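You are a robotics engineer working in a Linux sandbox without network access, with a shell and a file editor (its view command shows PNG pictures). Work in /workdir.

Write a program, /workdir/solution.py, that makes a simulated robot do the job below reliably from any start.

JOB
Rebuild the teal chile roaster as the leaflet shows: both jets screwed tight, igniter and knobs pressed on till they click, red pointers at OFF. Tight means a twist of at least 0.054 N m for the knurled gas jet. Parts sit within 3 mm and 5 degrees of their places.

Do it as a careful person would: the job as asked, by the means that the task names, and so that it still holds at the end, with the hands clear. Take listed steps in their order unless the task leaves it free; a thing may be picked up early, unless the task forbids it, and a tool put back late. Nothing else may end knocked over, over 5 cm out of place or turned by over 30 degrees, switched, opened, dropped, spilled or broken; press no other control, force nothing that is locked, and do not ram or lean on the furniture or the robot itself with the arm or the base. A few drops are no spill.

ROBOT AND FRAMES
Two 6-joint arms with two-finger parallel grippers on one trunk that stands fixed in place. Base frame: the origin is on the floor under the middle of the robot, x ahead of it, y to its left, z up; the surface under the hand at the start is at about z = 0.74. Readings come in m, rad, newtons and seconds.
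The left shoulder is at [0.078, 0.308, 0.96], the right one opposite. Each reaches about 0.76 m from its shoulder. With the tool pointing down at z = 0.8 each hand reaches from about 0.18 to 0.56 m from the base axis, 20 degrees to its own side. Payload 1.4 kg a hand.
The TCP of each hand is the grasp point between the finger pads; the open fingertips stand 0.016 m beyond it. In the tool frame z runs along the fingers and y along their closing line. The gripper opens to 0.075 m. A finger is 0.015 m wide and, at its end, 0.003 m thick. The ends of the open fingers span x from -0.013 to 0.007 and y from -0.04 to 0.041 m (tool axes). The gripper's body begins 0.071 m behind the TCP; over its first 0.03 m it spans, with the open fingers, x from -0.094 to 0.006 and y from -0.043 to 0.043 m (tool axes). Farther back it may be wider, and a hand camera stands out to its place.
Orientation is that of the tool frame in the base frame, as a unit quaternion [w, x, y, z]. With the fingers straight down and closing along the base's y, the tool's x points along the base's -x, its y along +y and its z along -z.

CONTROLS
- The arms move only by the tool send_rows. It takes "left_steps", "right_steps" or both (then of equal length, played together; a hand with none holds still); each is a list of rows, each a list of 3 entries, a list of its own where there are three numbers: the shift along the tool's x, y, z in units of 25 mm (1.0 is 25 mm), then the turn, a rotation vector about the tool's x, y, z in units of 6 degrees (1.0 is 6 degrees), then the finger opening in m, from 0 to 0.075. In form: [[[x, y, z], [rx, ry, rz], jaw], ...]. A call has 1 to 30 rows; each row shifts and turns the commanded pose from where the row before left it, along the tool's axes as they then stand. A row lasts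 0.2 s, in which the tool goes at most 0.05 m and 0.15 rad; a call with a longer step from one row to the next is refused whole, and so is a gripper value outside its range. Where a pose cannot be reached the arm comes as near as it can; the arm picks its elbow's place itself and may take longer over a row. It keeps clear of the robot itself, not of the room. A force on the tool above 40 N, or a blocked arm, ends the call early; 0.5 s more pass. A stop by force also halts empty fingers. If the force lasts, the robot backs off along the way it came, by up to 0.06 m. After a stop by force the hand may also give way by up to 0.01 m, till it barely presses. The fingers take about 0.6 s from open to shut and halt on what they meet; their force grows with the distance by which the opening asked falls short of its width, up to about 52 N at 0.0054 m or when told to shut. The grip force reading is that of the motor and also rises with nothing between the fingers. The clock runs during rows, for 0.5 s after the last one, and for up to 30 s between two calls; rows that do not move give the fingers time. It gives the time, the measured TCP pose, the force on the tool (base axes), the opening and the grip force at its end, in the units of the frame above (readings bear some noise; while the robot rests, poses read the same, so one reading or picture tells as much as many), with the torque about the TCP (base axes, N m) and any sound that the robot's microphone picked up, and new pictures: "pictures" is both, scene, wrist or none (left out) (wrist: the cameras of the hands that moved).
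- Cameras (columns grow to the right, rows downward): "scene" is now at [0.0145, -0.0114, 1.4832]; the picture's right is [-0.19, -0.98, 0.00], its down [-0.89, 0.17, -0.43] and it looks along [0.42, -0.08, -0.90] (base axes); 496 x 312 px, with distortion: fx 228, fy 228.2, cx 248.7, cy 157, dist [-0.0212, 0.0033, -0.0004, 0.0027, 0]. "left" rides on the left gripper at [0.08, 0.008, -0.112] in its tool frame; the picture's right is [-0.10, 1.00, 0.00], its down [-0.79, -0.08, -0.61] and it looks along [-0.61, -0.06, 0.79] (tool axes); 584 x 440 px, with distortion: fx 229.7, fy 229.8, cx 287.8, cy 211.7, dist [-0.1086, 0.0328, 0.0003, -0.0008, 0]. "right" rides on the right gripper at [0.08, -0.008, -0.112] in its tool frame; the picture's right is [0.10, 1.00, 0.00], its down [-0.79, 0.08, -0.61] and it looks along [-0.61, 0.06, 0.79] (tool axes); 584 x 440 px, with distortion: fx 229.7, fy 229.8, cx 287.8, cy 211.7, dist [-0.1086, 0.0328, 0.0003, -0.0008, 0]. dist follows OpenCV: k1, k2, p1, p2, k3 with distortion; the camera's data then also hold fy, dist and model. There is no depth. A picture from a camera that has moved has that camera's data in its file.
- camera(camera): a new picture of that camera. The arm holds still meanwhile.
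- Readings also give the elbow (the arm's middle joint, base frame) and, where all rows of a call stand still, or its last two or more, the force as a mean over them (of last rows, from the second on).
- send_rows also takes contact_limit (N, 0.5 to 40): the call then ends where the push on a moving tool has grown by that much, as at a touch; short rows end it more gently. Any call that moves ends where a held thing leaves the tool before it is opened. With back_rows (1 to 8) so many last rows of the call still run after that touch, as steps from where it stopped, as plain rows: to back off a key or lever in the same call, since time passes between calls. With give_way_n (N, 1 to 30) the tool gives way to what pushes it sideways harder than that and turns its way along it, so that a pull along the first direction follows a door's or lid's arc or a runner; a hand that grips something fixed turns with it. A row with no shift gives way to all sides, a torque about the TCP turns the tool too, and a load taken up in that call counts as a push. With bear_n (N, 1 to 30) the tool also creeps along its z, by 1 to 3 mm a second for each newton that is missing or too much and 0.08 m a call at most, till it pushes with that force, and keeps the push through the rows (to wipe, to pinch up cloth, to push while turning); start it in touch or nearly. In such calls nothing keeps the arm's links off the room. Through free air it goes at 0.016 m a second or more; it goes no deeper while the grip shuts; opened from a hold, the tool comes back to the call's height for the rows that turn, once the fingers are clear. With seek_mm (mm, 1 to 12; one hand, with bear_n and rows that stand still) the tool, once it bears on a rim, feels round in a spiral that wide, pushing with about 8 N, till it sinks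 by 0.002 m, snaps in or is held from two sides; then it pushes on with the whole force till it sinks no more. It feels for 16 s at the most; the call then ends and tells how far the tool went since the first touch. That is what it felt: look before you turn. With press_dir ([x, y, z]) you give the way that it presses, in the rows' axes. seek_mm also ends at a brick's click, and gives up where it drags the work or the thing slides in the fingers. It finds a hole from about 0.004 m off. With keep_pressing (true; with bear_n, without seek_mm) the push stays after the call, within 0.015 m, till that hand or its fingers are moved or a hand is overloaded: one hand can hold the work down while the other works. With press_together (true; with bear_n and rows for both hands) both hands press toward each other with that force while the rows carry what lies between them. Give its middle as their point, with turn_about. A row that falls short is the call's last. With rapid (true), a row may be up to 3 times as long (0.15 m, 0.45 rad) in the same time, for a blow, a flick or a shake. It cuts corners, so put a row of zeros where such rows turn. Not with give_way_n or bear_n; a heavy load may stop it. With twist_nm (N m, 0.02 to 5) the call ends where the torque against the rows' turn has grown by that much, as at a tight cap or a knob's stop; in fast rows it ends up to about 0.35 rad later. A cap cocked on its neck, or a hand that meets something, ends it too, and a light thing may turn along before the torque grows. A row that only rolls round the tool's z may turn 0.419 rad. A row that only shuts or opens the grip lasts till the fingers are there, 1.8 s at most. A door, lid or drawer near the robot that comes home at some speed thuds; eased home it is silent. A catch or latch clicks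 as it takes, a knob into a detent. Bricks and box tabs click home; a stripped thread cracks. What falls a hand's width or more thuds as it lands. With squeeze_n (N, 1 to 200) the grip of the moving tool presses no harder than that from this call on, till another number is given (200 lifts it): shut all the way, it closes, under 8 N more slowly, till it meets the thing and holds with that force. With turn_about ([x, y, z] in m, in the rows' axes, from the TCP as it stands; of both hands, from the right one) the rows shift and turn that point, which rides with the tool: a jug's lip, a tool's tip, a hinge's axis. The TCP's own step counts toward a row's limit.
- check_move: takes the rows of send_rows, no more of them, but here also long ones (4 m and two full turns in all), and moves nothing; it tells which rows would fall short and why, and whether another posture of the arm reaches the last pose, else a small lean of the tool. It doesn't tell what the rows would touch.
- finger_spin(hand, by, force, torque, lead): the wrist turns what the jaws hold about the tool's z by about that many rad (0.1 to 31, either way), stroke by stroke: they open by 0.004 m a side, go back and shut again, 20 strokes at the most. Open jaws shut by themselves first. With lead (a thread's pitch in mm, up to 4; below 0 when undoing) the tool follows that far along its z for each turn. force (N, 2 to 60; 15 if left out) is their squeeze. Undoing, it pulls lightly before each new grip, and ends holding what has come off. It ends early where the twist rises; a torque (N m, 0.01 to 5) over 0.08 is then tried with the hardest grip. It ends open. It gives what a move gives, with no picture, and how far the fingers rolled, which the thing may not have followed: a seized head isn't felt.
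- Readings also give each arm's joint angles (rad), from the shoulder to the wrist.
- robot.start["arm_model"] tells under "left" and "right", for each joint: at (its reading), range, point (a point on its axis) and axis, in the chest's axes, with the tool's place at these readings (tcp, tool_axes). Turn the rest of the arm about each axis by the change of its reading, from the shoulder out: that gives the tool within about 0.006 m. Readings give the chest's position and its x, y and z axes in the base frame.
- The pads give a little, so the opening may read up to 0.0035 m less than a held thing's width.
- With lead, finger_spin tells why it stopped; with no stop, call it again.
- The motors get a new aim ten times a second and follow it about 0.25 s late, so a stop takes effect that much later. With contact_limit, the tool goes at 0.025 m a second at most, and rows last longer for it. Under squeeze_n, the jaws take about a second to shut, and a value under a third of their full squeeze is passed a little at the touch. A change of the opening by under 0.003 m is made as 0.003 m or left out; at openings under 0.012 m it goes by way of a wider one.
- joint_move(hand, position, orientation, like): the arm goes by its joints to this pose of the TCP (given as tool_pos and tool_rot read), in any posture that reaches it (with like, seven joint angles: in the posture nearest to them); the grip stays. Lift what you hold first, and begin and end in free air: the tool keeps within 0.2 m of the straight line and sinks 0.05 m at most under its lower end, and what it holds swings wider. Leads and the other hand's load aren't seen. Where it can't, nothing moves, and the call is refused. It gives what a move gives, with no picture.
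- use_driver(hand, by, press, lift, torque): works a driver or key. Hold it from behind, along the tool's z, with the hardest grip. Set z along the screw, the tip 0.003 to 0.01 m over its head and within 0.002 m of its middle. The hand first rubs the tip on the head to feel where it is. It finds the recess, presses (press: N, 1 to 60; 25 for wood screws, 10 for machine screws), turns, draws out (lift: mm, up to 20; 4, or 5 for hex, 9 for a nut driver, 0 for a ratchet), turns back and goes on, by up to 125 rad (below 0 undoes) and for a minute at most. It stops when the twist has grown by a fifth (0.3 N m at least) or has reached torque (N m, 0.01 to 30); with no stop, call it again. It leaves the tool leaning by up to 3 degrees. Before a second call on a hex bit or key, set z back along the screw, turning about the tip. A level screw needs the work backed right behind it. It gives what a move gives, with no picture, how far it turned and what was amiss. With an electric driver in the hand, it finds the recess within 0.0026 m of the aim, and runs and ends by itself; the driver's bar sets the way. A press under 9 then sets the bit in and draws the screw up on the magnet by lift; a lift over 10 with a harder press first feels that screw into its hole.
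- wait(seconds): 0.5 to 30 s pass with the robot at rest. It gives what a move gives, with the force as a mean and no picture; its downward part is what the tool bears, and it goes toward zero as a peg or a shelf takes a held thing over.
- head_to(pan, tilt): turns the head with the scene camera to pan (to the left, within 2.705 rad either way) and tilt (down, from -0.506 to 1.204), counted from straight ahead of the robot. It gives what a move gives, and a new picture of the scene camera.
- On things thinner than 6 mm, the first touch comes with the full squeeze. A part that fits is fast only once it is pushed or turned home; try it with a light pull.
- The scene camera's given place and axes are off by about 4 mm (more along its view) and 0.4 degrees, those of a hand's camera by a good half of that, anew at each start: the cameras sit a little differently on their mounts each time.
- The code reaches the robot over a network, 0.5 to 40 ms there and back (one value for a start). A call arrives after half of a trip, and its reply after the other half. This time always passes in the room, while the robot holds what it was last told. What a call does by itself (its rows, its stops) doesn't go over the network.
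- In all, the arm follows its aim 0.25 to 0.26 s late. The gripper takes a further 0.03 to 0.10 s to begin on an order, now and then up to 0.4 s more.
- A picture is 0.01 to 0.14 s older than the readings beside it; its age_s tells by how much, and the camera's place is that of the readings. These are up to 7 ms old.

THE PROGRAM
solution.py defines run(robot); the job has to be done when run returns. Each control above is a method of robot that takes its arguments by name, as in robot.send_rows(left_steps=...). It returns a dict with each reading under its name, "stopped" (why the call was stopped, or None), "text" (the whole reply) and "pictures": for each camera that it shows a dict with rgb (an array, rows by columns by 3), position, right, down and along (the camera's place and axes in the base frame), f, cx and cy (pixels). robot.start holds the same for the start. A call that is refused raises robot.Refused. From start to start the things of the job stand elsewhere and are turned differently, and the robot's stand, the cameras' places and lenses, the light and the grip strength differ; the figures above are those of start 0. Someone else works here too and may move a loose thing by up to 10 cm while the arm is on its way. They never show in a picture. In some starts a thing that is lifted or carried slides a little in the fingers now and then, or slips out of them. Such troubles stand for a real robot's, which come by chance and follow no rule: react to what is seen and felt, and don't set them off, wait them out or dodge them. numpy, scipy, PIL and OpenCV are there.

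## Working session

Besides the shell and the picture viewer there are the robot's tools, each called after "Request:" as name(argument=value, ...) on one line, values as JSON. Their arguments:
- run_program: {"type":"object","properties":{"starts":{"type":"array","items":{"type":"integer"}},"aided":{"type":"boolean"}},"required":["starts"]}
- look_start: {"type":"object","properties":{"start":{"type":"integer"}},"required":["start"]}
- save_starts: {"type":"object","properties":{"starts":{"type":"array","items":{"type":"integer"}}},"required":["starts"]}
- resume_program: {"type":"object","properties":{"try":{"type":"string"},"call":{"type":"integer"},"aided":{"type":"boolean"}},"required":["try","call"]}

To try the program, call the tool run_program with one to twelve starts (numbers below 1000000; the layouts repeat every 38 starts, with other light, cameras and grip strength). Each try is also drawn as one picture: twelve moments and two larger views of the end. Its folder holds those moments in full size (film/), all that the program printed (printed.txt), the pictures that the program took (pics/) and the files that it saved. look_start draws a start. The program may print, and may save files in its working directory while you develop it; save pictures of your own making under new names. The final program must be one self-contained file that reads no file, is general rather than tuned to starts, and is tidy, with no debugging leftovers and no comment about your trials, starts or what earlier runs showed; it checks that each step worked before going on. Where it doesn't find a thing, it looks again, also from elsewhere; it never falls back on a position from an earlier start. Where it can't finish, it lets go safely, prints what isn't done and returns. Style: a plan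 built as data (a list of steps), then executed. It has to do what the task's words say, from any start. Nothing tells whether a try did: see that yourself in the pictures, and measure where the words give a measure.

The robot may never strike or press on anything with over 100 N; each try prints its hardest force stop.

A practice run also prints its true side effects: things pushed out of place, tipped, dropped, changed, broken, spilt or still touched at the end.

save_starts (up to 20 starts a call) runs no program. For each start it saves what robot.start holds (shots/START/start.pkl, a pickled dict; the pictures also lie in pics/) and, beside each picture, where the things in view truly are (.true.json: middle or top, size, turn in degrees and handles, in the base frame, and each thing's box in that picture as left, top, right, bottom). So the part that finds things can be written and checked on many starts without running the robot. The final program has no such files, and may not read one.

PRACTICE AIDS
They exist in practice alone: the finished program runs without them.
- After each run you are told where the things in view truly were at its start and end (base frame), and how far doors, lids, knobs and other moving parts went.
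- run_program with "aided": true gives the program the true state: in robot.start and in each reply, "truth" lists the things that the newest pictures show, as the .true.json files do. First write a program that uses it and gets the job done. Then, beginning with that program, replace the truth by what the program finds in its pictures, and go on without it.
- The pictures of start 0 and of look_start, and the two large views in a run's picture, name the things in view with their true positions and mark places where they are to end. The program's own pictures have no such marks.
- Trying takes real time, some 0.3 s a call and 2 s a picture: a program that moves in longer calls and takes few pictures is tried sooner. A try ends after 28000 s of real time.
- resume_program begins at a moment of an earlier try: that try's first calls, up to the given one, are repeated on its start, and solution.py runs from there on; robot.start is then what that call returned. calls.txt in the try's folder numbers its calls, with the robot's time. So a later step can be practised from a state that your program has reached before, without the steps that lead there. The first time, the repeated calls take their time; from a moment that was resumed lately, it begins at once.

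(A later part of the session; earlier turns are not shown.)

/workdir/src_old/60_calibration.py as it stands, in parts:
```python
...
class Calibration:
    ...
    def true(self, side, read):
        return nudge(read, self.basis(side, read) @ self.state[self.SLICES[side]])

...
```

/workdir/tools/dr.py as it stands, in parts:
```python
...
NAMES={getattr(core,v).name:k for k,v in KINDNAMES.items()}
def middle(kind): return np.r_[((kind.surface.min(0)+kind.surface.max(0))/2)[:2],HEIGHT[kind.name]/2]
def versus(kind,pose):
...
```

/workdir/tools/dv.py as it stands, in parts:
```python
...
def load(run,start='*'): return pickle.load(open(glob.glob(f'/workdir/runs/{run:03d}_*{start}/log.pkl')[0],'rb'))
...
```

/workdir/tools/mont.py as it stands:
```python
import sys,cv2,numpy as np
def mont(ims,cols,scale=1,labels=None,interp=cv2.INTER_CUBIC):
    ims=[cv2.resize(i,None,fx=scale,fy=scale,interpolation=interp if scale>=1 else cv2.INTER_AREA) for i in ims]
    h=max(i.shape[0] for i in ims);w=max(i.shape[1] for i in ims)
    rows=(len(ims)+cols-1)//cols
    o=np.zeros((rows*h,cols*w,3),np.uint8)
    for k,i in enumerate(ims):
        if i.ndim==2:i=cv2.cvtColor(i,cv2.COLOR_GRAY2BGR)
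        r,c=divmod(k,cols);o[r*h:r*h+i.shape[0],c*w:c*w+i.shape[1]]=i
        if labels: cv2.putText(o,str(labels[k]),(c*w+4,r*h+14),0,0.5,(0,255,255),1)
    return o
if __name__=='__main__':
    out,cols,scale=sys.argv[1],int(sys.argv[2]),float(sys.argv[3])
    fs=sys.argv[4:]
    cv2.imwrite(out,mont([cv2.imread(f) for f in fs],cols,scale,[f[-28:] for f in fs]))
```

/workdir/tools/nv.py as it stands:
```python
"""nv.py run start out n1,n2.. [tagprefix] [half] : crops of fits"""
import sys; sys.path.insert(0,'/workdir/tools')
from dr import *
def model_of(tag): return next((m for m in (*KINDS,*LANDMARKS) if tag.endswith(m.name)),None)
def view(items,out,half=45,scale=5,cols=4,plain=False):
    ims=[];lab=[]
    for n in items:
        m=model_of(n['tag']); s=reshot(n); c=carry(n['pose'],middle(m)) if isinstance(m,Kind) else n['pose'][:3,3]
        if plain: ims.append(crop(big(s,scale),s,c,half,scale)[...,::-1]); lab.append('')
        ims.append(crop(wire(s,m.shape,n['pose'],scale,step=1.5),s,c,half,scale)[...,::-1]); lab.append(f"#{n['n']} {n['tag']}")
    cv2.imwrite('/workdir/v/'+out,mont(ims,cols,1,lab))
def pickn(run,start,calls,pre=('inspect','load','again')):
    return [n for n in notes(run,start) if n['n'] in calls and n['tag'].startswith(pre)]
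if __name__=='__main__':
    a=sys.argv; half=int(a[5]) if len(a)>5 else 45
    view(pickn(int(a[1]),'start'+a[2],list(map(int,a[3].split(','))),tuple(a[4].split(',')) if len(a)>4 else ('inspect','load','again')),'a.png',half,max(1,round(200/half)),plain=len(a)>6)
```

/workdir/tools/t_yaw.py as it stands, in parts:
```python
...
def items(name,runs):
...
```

View /workdir/v/a.png

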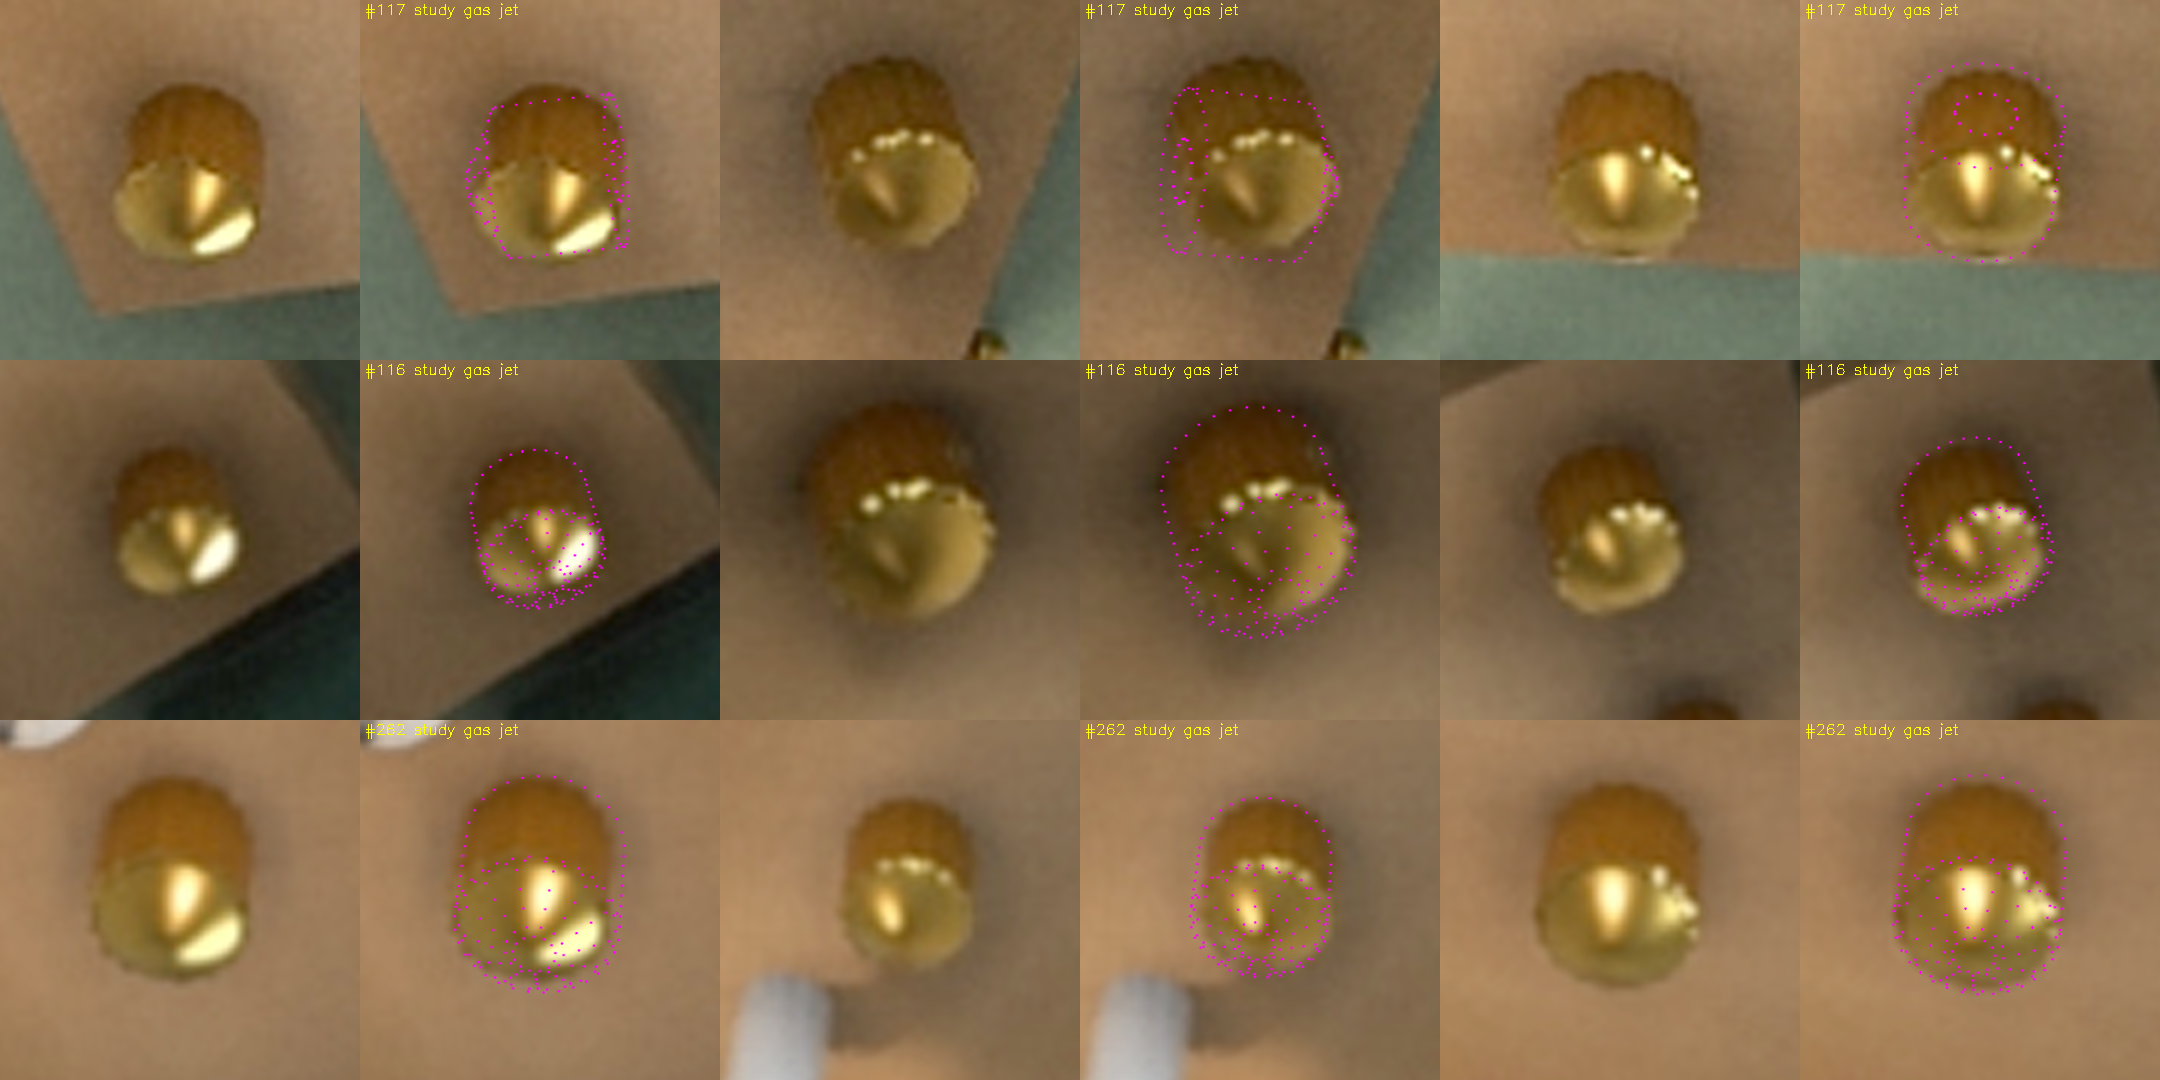

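```bash
cd /workdir && ls start0 start0/pics; python - <<'EOF'
import json,glob
f=glob.glob('shots/0/pics/*scene*.true.json')[0]
for t in json.load(open(f)):
    if 'screen' in t['name'] or 'roaster' in t['name']: print(t)
EOF
for s in 10 11 19 22 23 24 27 30 32 35 37; do echo "== $s"; awk '/seat_part lay the screen/{p=1} p' runs/052_start$s/log.txt | grep -E "load roast|poised|lowered|inspect roast|verdict" | sed -e 's/roasting screen//' | cut -c1-210 | tail -7; done | head -120
```

```text
start0:
pics

start0/pics:
000_left.json
000_left.png
000_right.json
000_right.png
000_scene.json
000_scene.png
== 10
#955 t1707 load  (367.2 -8.5 889.6 | yaw -93.8 tilt 0.8) s0.50 n597 (-1.3 1.4 3.9 | 1.8 1.4 1.5) | err [1.1 4.2 1.7] rel [1.9 1.8 1.7] true [  3.5 -33.1  88. ] tilt 0 dyaw -1.8
#960 t1716 load  (363.7 -8.0 889.3 | yaw -91.4 tilt 0.1) s0.83 n671 (2.9 0.5 -2.2 | -1.8 -0.7 -1.6) | err [-1.2  4.6  1.3] rel [-0.2  2.2  1.3] true [  3.5 -33.1  88. ] tilt 0 dyaw 0.6
#961 t1718 poised (0.1 -0.1 9.4 | -0.0 -0.2 0.0) [0. 0.] w61.4 bend 2.08
#965 t1727 lowered (-0.4 -0.1 0.2 | 0.1 0.1 -0.1) 0.00 w61.4 bend 2.11
#971 t1734 inspect  (360.0 -13.2 870.5 | yaw -92.3 tilt 0.4) s0.73 n663 | err [-1.3  4.6  0.7] rel [-0.4  2.   0.7] true [ -0.4 -38.3  70. ] tilt 0 dyaw -0.3
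#974 t1738 inspect  (360.2 -13.0 870.8 | yaw -91.8 tilt 0.1) s0.66 n666 | err [-1.   4.7  0.8] rel [-0.1  2.2  0.8] true [ -0.4 -38.3  70. ] tilt 0 dyaw 0.2
#974 t1738 verdict True False [-0.4 -3.9 -0.5] 0
== 11
#1187 t2182 load  (352.2 -11.5 889.5 | yaw -95.7 tilt 0.4) s0.64 n372 (-2.1 1.2 -1.6 | 0.0 0.6 1.4) | err [-1.1  3.3  2.5] rel [1.2 2.6 2.5] true [  1.8 -35.4  87. ] tilt 0 dyaw -0.7
#1192 t2194 load  (350.4 -9.5 890.6 | yaw -94.1 tilt 0.6) s0.68 n749 (1.9 1.9 -1.2 | -0.3 -0.9 -1.6) | err [-2.2  4.1  3.5] rel [0.1 3.4 3.5] true [  1.8 -34.4  87. ] tilt 0 dyaw 0.9
#1194 t2200 poised (-0.0 0.2 9.1 | 0.3 -0.1 0.3) [0. 0.] w61.6 bend 1.44
#1198 t2209 lowered (-0.0 0.7 2.8 | 0.4 -0.1 0.2) 0.00 w61.6 bend 1.46
#1204 t2216 inspect  (350.0 -13.2 870.3 | yaw -94.7 tilt 1.0) s0.68 n645 | err [-0.6  2.3 -0.1] rel [ 1.7  1.7 -0.1] true [ -0.1 -36.6  70. ] tilt 0 dyaw 0.3
#1207 t2220 inspect  (349.5 -13.1 870.5 | yaw -94.7 tilt 0.9) s0.72 n656 | err [-1.1  2.5  0.2] rel [1.2 2.  0.2] true [ -0.1 -36.6  70. ] tilt 0 dyaw 0.3
#1207 t2220 verdict True True [-0.1 -2.2 -0.5] 0
== 19
#945 t1722 load  (361.0 66.2 886.8 | yaw -85.2 tilt 0.6) s0.53 n617 (-1.9 1.4 4.2 | 1.6 0.6 1.5) | err [-2.9  3.   2.8] rel [0.5 2.2 2.8] true [  7.5 -32.8  84. ] tilt 0 dyaw -3.2
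#950 t1729 load  (358.6 67.0 885.6 | yaw -82.5 tilt 0.4) s0.78 n669 (2.5 1.1 -0.8 | -1.8 -1.0 -2.0) | err [-4.   4.   1.7] rel [-0.   3.5  1.7] true [  7.5 -32.8  84. ] tilt 0 dyaw -0.5
#954 t1738 poised (-0.2 -0.1 7.7 | -0.1 -0.1 0.2) [0. 0.] w61.4 bend 1.90
#958 t1747 lowered (1.7 0.6 0.6 | 0.0 -0.1 -0.2) 0.00 w61.4 bend 1.91
#964 t1754 inspect  (353.0 60.5 870.8 | yaw -83.1 tilt 0.4) s0.79 n630 | err [-4.8  2.5  1. ] rel [-1.   2.1  1. ] true [  1.9 -37.2  70. ] tilt 0 dyaw -1.1
#967 t1758 inspect  (353.3 60.6 870.2 | yaw -83.2 tilt 0.9) s0.70 n650 | err [-4.7  2.7  0.8] rel [-1.   2.3  0.8] true [  1.9 -37.2  70. ] tilt 0 dyaw -1.2
#967 t1758 verdict True False [ 1.9 -2.8 -0.5] 0
== 22
#970 t1747 load  (363.1 -56.8 882.9 | yaw -99.6 tilt 0.2) s0.43 n588 (-4.2 2.7 7.5 | 3.1 -0.1 2.3) | err [1.3 6.2 0.8] rel [3.5 4.1 0.8] true [  4.3 -36.5  82. ] tilt 1 dyaw -3.6
#975 t1756 load  (356.1 -57.6 882.9 | yaw -95.5 tilt 0.6) s0.79 n666 (4.4 -1.4 -5.3 | -3.2 -0.4 -2.7) | err [-3.3  5.2  0.8] rel [-0.6  2.9  0.8] true [  4.3 -36.5  82. ] tilt 1 dyaw 0.5
#979 t1765 poised (-0.0 -0.2 8.8 | -0.2 0.0 -0.1) [0. 0.] w61.5 bend 2.31
#983 t1774 lowered (0.4 0.3 0.9 | 0.1 -0.1 -0.0) 0.00 w61.5 bend 2.33
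#989 t1781 inspect  (352.7 -58.5 871.1 | yaw -96.1 tilt 0.6) s0.67 n671 | err [-3.8  4.3  1. ] rel [-1.   1.9  1. ] true [  1.3 -36.8  70. ] tilt 0 dyaw -0.1
#992 t1786 inspect  (353.4 -58.6 870.0 | yaw -95.8 tilt 0.6) s0.71 n637 | err [-3.1  4.4  0.3] rel [-0.3  2.1  0.3] true [  1.3 -36.8  70. ] tilt 0 dyaw 0.2
#992 t1786 verdict True True [ 1.3 -2.4 -0.5] 0
== 23
#926 t1686 lowered (1.5 -3.2 3.1 | -0.7 -0.6 -0.0) 0.00 w61.2 bend 1.20
#943 t1721 load  (319.0 -108.7 889.8 | yaw 93.7 tilt 0.5) s0.75 n370 (-1.6 -1.0 -0.7 | 0.6 -0.5 -1.4) | err [-4.4 -0.3  5.6] rel [2.6 1.6 5.6] true [  1.  -37.8  84. ] tilt 1 dyaw 0.7
#947 t1730 poised (0.0 0.9 8.5 | -0.2 -0.0 -0.1) [0. 0.] w61.2 bend 0.94
#951 t1739 lowered (0.3 0.4 4.9 | 0.1 0.2 0.0) 0.00 w61.2 bend 0.95
#957 t1746 inspect  (322.1 -111.3 871.3 | yaw 91.7 tilt 0.7) s0.71 n642 | err [-1.6  0.   1.4] rel [0.  1.4 1.4] true [ -0.9 -34.7  70. ] tilt 0 dyaw -0.3
#960 t1752 inspect  (323.0 -111.2 871.3 | yaw 91.8 tilt 1.3) s0.67 n664 | err [-0.7  0.3  1.1] rel [-0.8  1.3  1.1] true [ -0.9 -34.7  70. ] tilt 0 dyaw -0.2
#960 t1752 verdict True True [-0.9 -0.4 -0.5] 0
== 24
#1364 t2537 load  (362.1 -106.5 889.7 | yaw -95.7 tilt 1.4) s0.62 n406 (-1.8 0.4 -1.2 | 0.2 1.6 1.6) | err [0.2 0.2 4.7] rel [1.1 0.3 4.7] true [  0.7 -33.5  85. ] tilt 0 dyaw -1.7
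#1369 t2549 load  (362.2 -102.6 887.8 | yaw -94.2 tilt 0.8) s0.75 n728 (0.2 3.9 1.9 | 0.7 -1.5 -1.5) | err [0.7 4.3 3.2] rel [1.3 4.5 3.2] true [  0.7 -33.5  85. ] tilt 0 dyaw -0.2
#1373 t2558 poised (0.4 0.1 8.0 | -0.0 0.0 0.1) [0. 0.] w61.4 bend 1.56
#1377 t2567 lowered (1.3 0.8 2.7 | 0.4 -0.4 0.1) 0.00 w61.4 bend 1.59
#1383 t2574 inspect  (360.0 -108.5 871.6 | yaw -96.8 tilt 0.7) s0.71 n627 | err [-2.   2.2  1.2] rel [-1.4  2.1  1.2] true [ -0.  -37.6  70. ] tilt 0 dyaw -2.8
#1386 t2580 inspect  (360.3 -109.0 871.3 | yaw -94.7 tilt 0.8) s0.76 n610 | err [-0.4  2.   1.7] rel [0.2 2.  1.7] true [ -0.  -37.6  70. ] tilt 0 dyaw -0.7
#1386 t2580 verdict True True [-0.  -3.2 -0.5] 0
== 27
#1174 t2177 load  (353.8 43.6 884.7 | yaw -92.8 tilt 1.6) s0.66 n418 (-3.0 0.0 3.9 | 1.0 -1.2 1.5) | err [-2.3  1.6  3.3] rel [0.3 0.5 3.3] true [  0.9 -34.6  82. ] tilt 2 dyaw -1.8
#1179 t2186 load  (352.4 46.0 883.6 | yaw -91.4 tilt 2.1) s0.74 n722 (1.3 2.4 1.1 | -0.5 -0.8 -1.4) | err [-3.   3.8  1.9] rel [-0.4  2.8  1.9] true [  0.9 -34.6  82. ] tilt 2 dyaw -0.4
#1183 t2195 poised (-1.0 0.5 10.4 | 0.2 0.1 0.2) [0. 0.] w61.3 bend 1.10
#1187 t2204 lowered (-1.3 1.1 1.9 | 0.2 0.1 0.1) 0.00 w61.3 bend 1.13
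#1193 t2210 inspect  (350.5 45.1 870.4 | yaw -91.3 tilt 0.6) s0.67 n650 | err [-2.1  2.7  0.5] rel [0.4 1.8 0.5] true [ -1.1 -34.6  70. ] tilt 0 dyaw -0.3
#1196 t2216 inspect  (351.1 44.9 870.3 | yaw -91.5 tilt 0.5) s0.68 n635 | err [-1.8  2.7  0.6] rel [0.6 1.8 0.6] true [ -1.1 -34.6  70. ] tilt 0 dyaw -0.5
#1196 t2216 verdict True True [-1.1 -0.3 -0.5] 0
== 30
#934 t1669 load  (360.5 -5.3 887.5 | yaw -97.4 tilt 0.7) s0.74 n405 (-1.5 1.0 -0.2 | 0.4 0.6 1.6) | err [1.3 2.6 3.7] rel [0.6 0.4 3.7] true [  1.  -33.8  84. ] tilt 0 dyaw -0.4
#939 t1682 load  (360.0 -2.8 887.8 | yaw -96.3 tilt 0.4) s0.76 n716 (0.7 2.5 -0.2 | -0.6 -0.4 -1.1) | err [0.3 4.9 3.6] rel [-0.6  2.7  3.6] true [  2.  -33.7  84. ] tilt 0 dyaw 0.7
#941 t1687 poised (0.1 0.3 9.5 | 0.0 -0.1 0.4) [0. 0.] w61.4 bend 1.42
#945 t1696 lowered (0.3 2.2 3.0 | 0.7 -0.2 0.1) 0.00 w61.4 bend 1.45
#951 t1702 inspect  (358.4 -6.2 871.3 | yaw -96.6 tilt 0.4) s0.79 n660 | err [0.5 3.7 1.5] rel [-0.4  1.5  1.5] true [  0.2 -35.9  70. ] tilt 0 dyaw -0.6
#954 t1706 inspect  (358.7 -6.4 871.4 | yaw -96.2 tilt 0.5) s0.76 n661 | err [1.1 3.4 1.3] rel [0.3 1.3 1.3] true [  0.2 -35.9  70. ] tilt 0 dyaw -0.2
#954 t1706 verdict True True [ 0.2 -1.5 -0.5] 0
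== 32
#1123 t2063 load  (354.2 61.4 891.0 | yaw -84.6 tilt 1.7) s0.63 n633 (-0.6 0.4 0.1 | -0.0 1.7 0.6) | err [-4.1  3.   2.6] rel [-2.9 -0.3  2.6] true [  7.  -33.2  88. ] tilt 0 dyaw -0.6
#1128 t2071 load  (356.0 63.8 888.6 | yaw -84.5 tilt 0.2) s0.74 n691 (-0.3 2.3 3.2 | 0.5 -1.8 -0.5) | err [-2.8  5.6  0.6] rel [-0.9  2.4  0.6] true [  7.  -33.2  88. ] tilt 0 dyaw -0.5
#1132 t2080 poised (-0.3 -1.0 8.4 | 0.1 0.1 0.1) [0. 0.] w61.6 bend 1.79
#1136 t2089 lowered (0.4 0.2 1.0 | 0.1 0.0 0.2) 0.00 w61.6 bend 1.81
#1142 t2096 inspect  (351.5 58.7 871.3 | yaw -84.0 tilt 0.4) s0.82 n632 | err [-1.8  3.5  1.1] rel [-0.5  0.4  1.1] true [  1.7 -35.6  70. ] tilt 0 dyaw 0.0
#1145 t2100 inspect  (351.4 58.1 870.7 | yaw -83.7 tilt 0.4) s0.72 n655 | err [-1.9  2.8  0.5] rel [-0.9 -0.3  0.5] true [  1.7 -35.6  70. ] tilt 0 dyaw 0.3
#1145 t2100 verdict True True [ 1.7 -1.3 -0.5] 0
== 35
#975 t1767 load  (357.8 -61.7 888.1 | yaw -98.7 tilt 1.3) s0.67 n409 (-2.8 0.9 0.9 | 0.7 1.0 1.7) | err [1.  1.4 4.4] rel [0.3 0.9 4.4] true [  1.7 -34.4  84. ] tilt 0 dyaw -1.7
#980 t1780 load  (357.1 -58.8 887.2 | yaw -97.5 tilt 0.9) s0.72 n746 (1.0 2.8 1.0 | -0.1 -0.4 -1.2) | err [0.9 4.2 3.4] rel [-0.1  3.7  3.4] true [  1.7 -34.4  84. ] tilt 0 dyaw -0.5
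#984 t1789 poised (0.9 -0.3 9.0 | 0.0 0.1 -0.3) [0. 0.] w61.5 bend 1.49
#988 t1798 lowered (1.2 2.5 3.3 | 0.7 -0.4 0.0) 0.00 w61.5 bend 1.52
#994 t1804 inspect  (355.4 -62.5 870.4 | yaw -96.3 tilt 0.3) s0.73 n653 | err [0.7 2.3 0.4] rel [-0.2  1.8  0.4] true [  0.9 -36.5  70. ] tilt 0 dyaw 0.7
#997 t1810 inspect  (356.1 -62.6 870.0 | yaw -96.8 tilt 0.7) s0.64 n648 | err [1.  2.5 0.5] rel [0.1 2.  0.5] true [  0.9 -36.5  70. ] tilt 0 dyaw 0.2
#997 t1810 verdict True True [ 0.9 -2.1 -0.5] 0
== 37
#920 t1633 load  (355.9 4.8 887.9 | yaw -82.3 tilt 1.3) s0.62 n599 (4.2 -0.7 -2.7 | -1.9 1.2 -1.1) | err [-7.2 -0.4  2.5] rel [-5.3 -0.7  2.5] true [  4.8 -35.   85. ] tilt 0 dyaw 1.7
#925 t1641 load  (361.5 8.8 885.1 | yaw -89.4 tilt 0.6) s0.73 n699 (-3.3 3.4 5.7 | 4.3 -1.0 5.7) | err [-6.2  3.2 -0.2] rel [-3.7  2.8 -0.2] true [  4.8 -35.   85. ] tilt 0 dyaw -5.4
#928 t1648 poised (-0.2 -0.3 8.6 | 0.0 0.0 0.0) [0. 0.] w61.5 bend 1.86
#932 t1657 lowered (-0.4 0.8 0.2 | 0.1 0.0 0.1) 0.00 w61.5 bend 1.89
#938 t1664 inspect  (357.4 6.6 871.6 | yaw -84.3 tilt 1.1) s0.77 n636 | err [-4.9  2.5  1.6] rel [-2.6  2.   1.6] true [  2.7 -35.7  70. ] tilt 0 dyaw -5.3
#941 t1668 inspect  (357.7 6.8 870.9 | yaw -85.9 tilt 0.7) s0.66 n658 | err [-5.6  2.5  0.9] rel [-3.4  2.4  0.9] true [  2.7 -35.7  70. ] tilt 0 dyaw -6.9
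#941 t1668 verdict True True [ 2.7 -1.4 -0.5] 0Traceback (most recent call last):
  File "<stdin>", line 4, in <module>
TypeError: string indices must be integers, not 'str'
```

```bash
cd /workdir && python - <<'EOF'
import json,glob
f=glob.glob('shots/0/pics/*scene*.true.json')[0]
d=json.load(open(f)); print(type(d), list(d)[:5] if isinstance(d,dict) else '')
for t in (d['things'] if 'things' in d else list(d.values())[0]):
    if 'screen' in t['name'] or 'roaster' in t['name']: print(t)
print([ (k,v) for k,v in d.items() if k!='things'])
EOF
cat start0/pics/000_scene.json | head -c 1500; grep -n "def part_pose" -A14 tools/dv.py; grep -n "def true_roaster" -A8 tools/dv.py; ls runs/052_start37
```

```text
<class 'dict'> ['time_s', 'things']
{'name': 'chile roaster', 'centre': [0.59, -0.053, 0.779], 'size': [0.25, 0.296, 0.077], 'yaw': -91.0, 'tilt': 0, 'foot_top_z': [0.74, 0.817], 'box': [194, 68, 269, 141]}
{'name': 'roasting screen', 'centre': [0.67, -0.362, 0.758], 'size': [0.272, 0.2, 0.036], 'yaw': -88.0, 'tilt': 0, 'foot_top_z': [0.74, 0.776], 'handles': [[0.673, -0.461, 0.766]], 'box': [267, 64, 332, 101]}
[('time_s', 0.0)]
{"position": [0.0145, -0.0114, 1.4832], "right": [-0.1856, -0.9826, 0.0], "down": [-0.8885, 0.1679, -0.4271], "along": [0.4197, -0.0793, -0.9042], "f": 228.0, "cx": 248.7, "cy": 157.0, "fy": 228.2, "dist": [-0.0212, 0.0033, -0.0004, 0.0027, 0], "model": "radial", "age_s": 0.082}158:def part_pose(t):
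159-    c=1000*np.array(t['centre']); n=t['name']; h={'knurled gas jet':16,'spark igniter':32,'burner body':43,'large flame cover':12,'pan support':77,'gas knob':28,'roasting screen':36}.get(n,14)
160-    if n=='spark igniter' and t['tilt']>45: return at(*c,t['yaw'])@frame(w=(0,np.pi/2,0))@at(0,0,-16)
161-    T=at(*c,t['yaw'])@at(0,0,-h/2)
162-    if n=='pan support': return T@at(0,0,0,180)@at(-19.5,0,0)
163-    if n=='roasting screen': return T@at(-36,0,0)
164-    return T@at(0,0,0,90)
165-def set32(): return pickle.load(open('/workdir/tools/set32.pkl','rb'))
166-def setshot(o): return Shot(o['pic'],o['cam'],[(hand_shape(o['width']),o['hand'])] if 'hand' in o else [])
11:def true_roaster(truth):
12-    t=[t for t in truth if t['name']=='chile roaster'][0]
13-    return at(t['centre'][0]*1000,t['centre'][1]*1000,800,t['yaw']+90)@at(21.7,0,0)
14-def dots(im,px,col,scale,r=6):
15-    for q in px:
16-        if np.isfinite(q).all() and abs(q).max()<2000: cv2.circle(im,tuple((((q+.5)*scale-.5)*8).round().astype(int)),r,col,-1,cv2.LINE_AA,3)
17-def big(shot,scale=2,gamma=0.75): return cv2.resize((255*(shot.rgb/255.)**gamma).astype(np.uint8),None,fx=scale,fy=scale,interpolation=cv2.INTER_CUBIC)
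18-def draw(shot,model,pose,scale=2,im=None):
19-    im=big(shot,scale) if im is None else im
calls.txt
film
film.png
log.pkl
log.txt
notes.pkl
pics
printed.txt
solution.py
```

View /workdir/runs/052_start37/film.png

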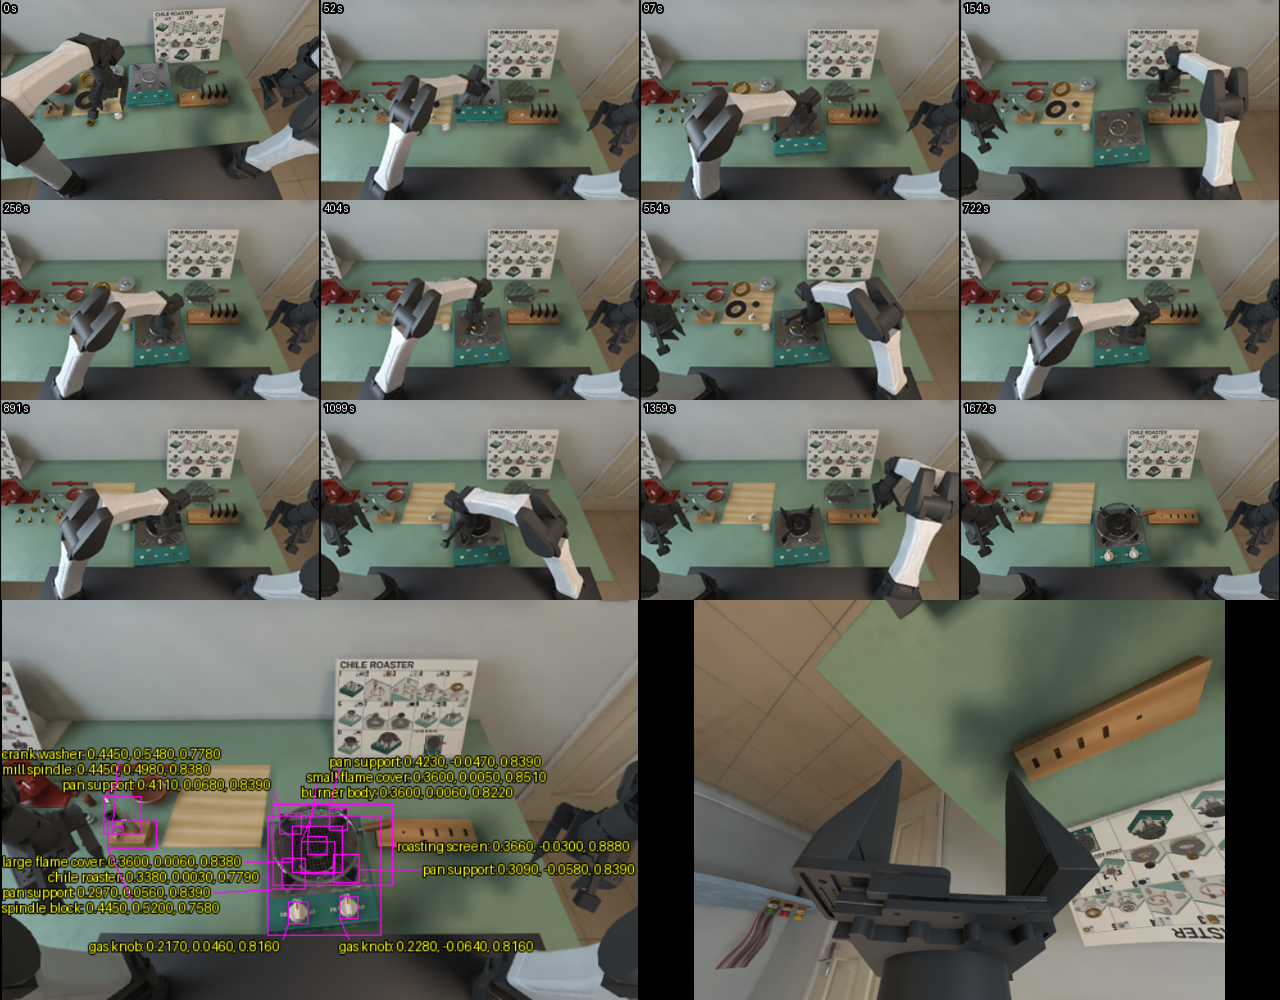

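```bash
cd /workdir && sed -i "s|^def middle(kind): return np.r_\[((kind.surface.min(0)+kind.surface.max(0))/2)\[:2\],HEIGHT\[kind.name\]/2\]|def middle(kind): return np.r_[(36,0) if kind is SCREEN else ((kind.surface.min(0)+kind.surface.max(0))/2)[:2],HEIGHT[kind.name]/2]|" tools/dr.py && grep -n "^def middle" tools/dr.py; python - <<'EOF'
import sys; sys.path.insert(0,'/workdir/tools')
from nv import *
view(pickn(52,'start37',[920,925,938,941],('load','inspect')),'a.png',170,2,2,False)
EOF
```

```text
25:def middle(kind): return np.r_[(36,0) if kind is SCREEN else ((kind.surface.min(0)+kind.surface.max(0))/2)[:2],HEIGHT[kind.name]/2]
```

View /workdir/v/a.png

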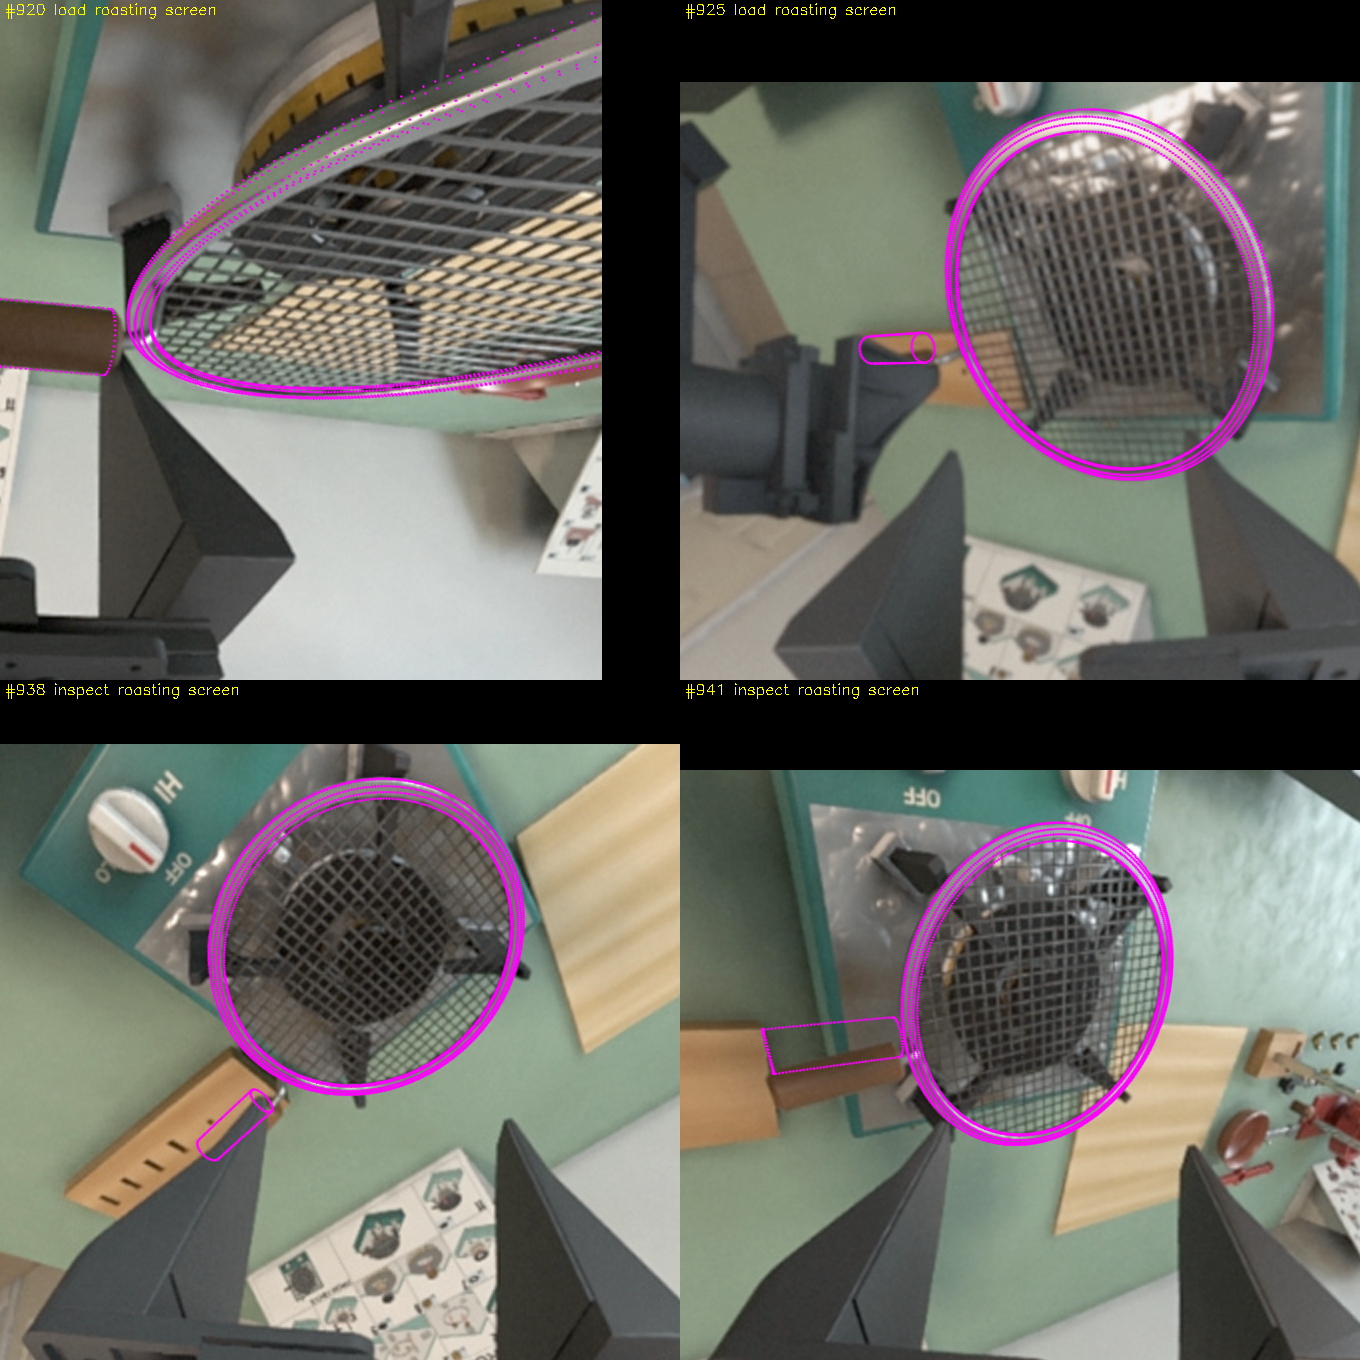

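```bash
cd /workdir && for f in $(grep -l "held thing left" runs/0[345]*/log.txt); do awk -v f=$f '/===== seat_part/{s=$0; sub(/.*seat_part /,"",s); sub(/ real.*/,"",s)} / gripped /{g=$1" "$2} /\*\* send_rows.*held thing left/{x=$0; sub(/.*send_rows/,"",x); print f, s, "| grip", g, "| slip", $1,$2, substr(x,1,48)}' $f; done | sed 's/runs.//; s/.log.txt//' | cut -c1-170
```

```text
035_start12 screw in the right gas jet | grip #284 t510 | slip #363 t653  stopped in row 1 (right hand): the held thing l
035_start12 screw in the right gas jet | grip #372 t667 | slip #382 t686  stopped in row 4 (right hand): the held thing l
035_start12 screw in the right gas jet | grip #394 t707 | slip #404 t726  stopped in row 4 (right hand): the held thing l
035_start12 screw in the right gas jet | grip #415 t744 | slip #425 t763  stopped in row 4 (right hand): the held thing l
035_start12 screw in the right gas jet | grip #435 t779 | slip #445 t797  stopped in row 4 (right hand): the held thing l
038_start23 set on the large flame ring | grip #125 t213 | slip #126 t214  stopped in row 5 (left hand): the held thing le
038_start31 lay the screen on the supports | grip #862 t1860 | slip #863 t1862  stopped in row 4 (right hand): the held thing l
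038_start31 lay the screen on the supports | grip #862 t1860 | slip #864 t1863  stopped in row 2 (right hand): the held thing l
038_start7 set on the large flame cover | grip #241 t422 | slip #243 t427  stopped in row 10 (left hand): the held thing l
039_start23 put in the back right pan support | grip #136 t241 | slip #137 t243  stopped in row 4 (right hand): the held thing l
039_start23 lay the screen on the supports | grip #445 t816 | slip #447 t820  stopped in row 8 (right hand): the held thing l
044_start19 set the burner body over the jets | grip #556 t993 | slip #558 t998  stopped in row 11 (left hand): the held thing l
044_start19 set on the small flame cover | grip #681 t1228 | slip #683 t1231  stopped in row 4 (left hand): the held thing le
044_start19 lay the screen on the supports | grip #1234 t2309 | slip #1243 t2334  stopped in row 12 (right hand): the held thing 
044_start19 lay the screen on the supports | grip #1271 t2384 | slip #1274 t2390  stopped in row 1 (right hand): the held thing l
044_start8 set on the large flame ring | grip #442 t764 | slip #444 t768  stopped in row 3 (left hand): the held thing le
044_start8 lay the screen on the supports | grip #873 t1606 | slip #887 t1640  stopped in row 4 (right hand): the held thing l
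046_start19 put in the front right pan support | grip #824 t1498 | slip #826 t1502  stopped in row 5 (right hand): the held thing l
047_start27  | grip  | slip #172 t275  stopped in row 6 (right hand): the held thing l
048_start0  | grip  | slip #258 t376  stopped in row 9 (right hand): the held thing l
048_start0  | grip  | slip #308 t444  stopped in row 4 (right hand): the held thing l
048_start12  | grip  | slip #89 t151  stopped in row 3 (right hand): the held thing l
048_start27  | grip  | slip #82 t142  stopped in row 3 (right hand): the held thing l
049_start24  | grip #51 t90 | slip #54 t94  stopped in row 4 (right hand): the held thing l
049_start24  | grip #82 t140 | slip #84 t144  stopped in row 4 (right hand): the held thing l
049_start35 set on the small flame cover | grip #700 t1344 | slip #702 t1348  stopped in row 6 (left hand): the held thing le
049_start35 lay the screen on the supports | grip #1204 t2306 | slip #1232 t2358  stopped in row 5 (right hand): the held thing l
050_start24  | grip #49 t106 | slip #64 t143  stopped in row 1 (right hand): the held thing l
050_start24  | grip #96 t195 | slip #97 t198  stopped in row 7 (right hand): the held thing l
050_start27 screw in the right gas jet | grip #229 t438 | slip #231 t440  stopped in row 4 (left hand): the held thing le
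052_start22 set the burner body over the jets | grip #432 t718 | slip #433 t720  stopped in row 5 (left hand): the held thing le
052_start23 set the burner body over the jets | grip #444 t765 | slip #446 t772  heard: thud | stopped in row 22 (left hand): th
052_start27 put in the front left pan support | grip #872 t1612 | slip #874 t1615  stopped in row 5 (right hand): the held thing l
052_start8 set the burner body over the jets | grip #589 t1031 | slip #590 t1034  stopped in row 5 (left hand): the held thing le
052_start8 lay the screen on the supports | grip #1082 t1974 | slip #1084 t1980  stopped in row 17 (right hand): the held thing 
```

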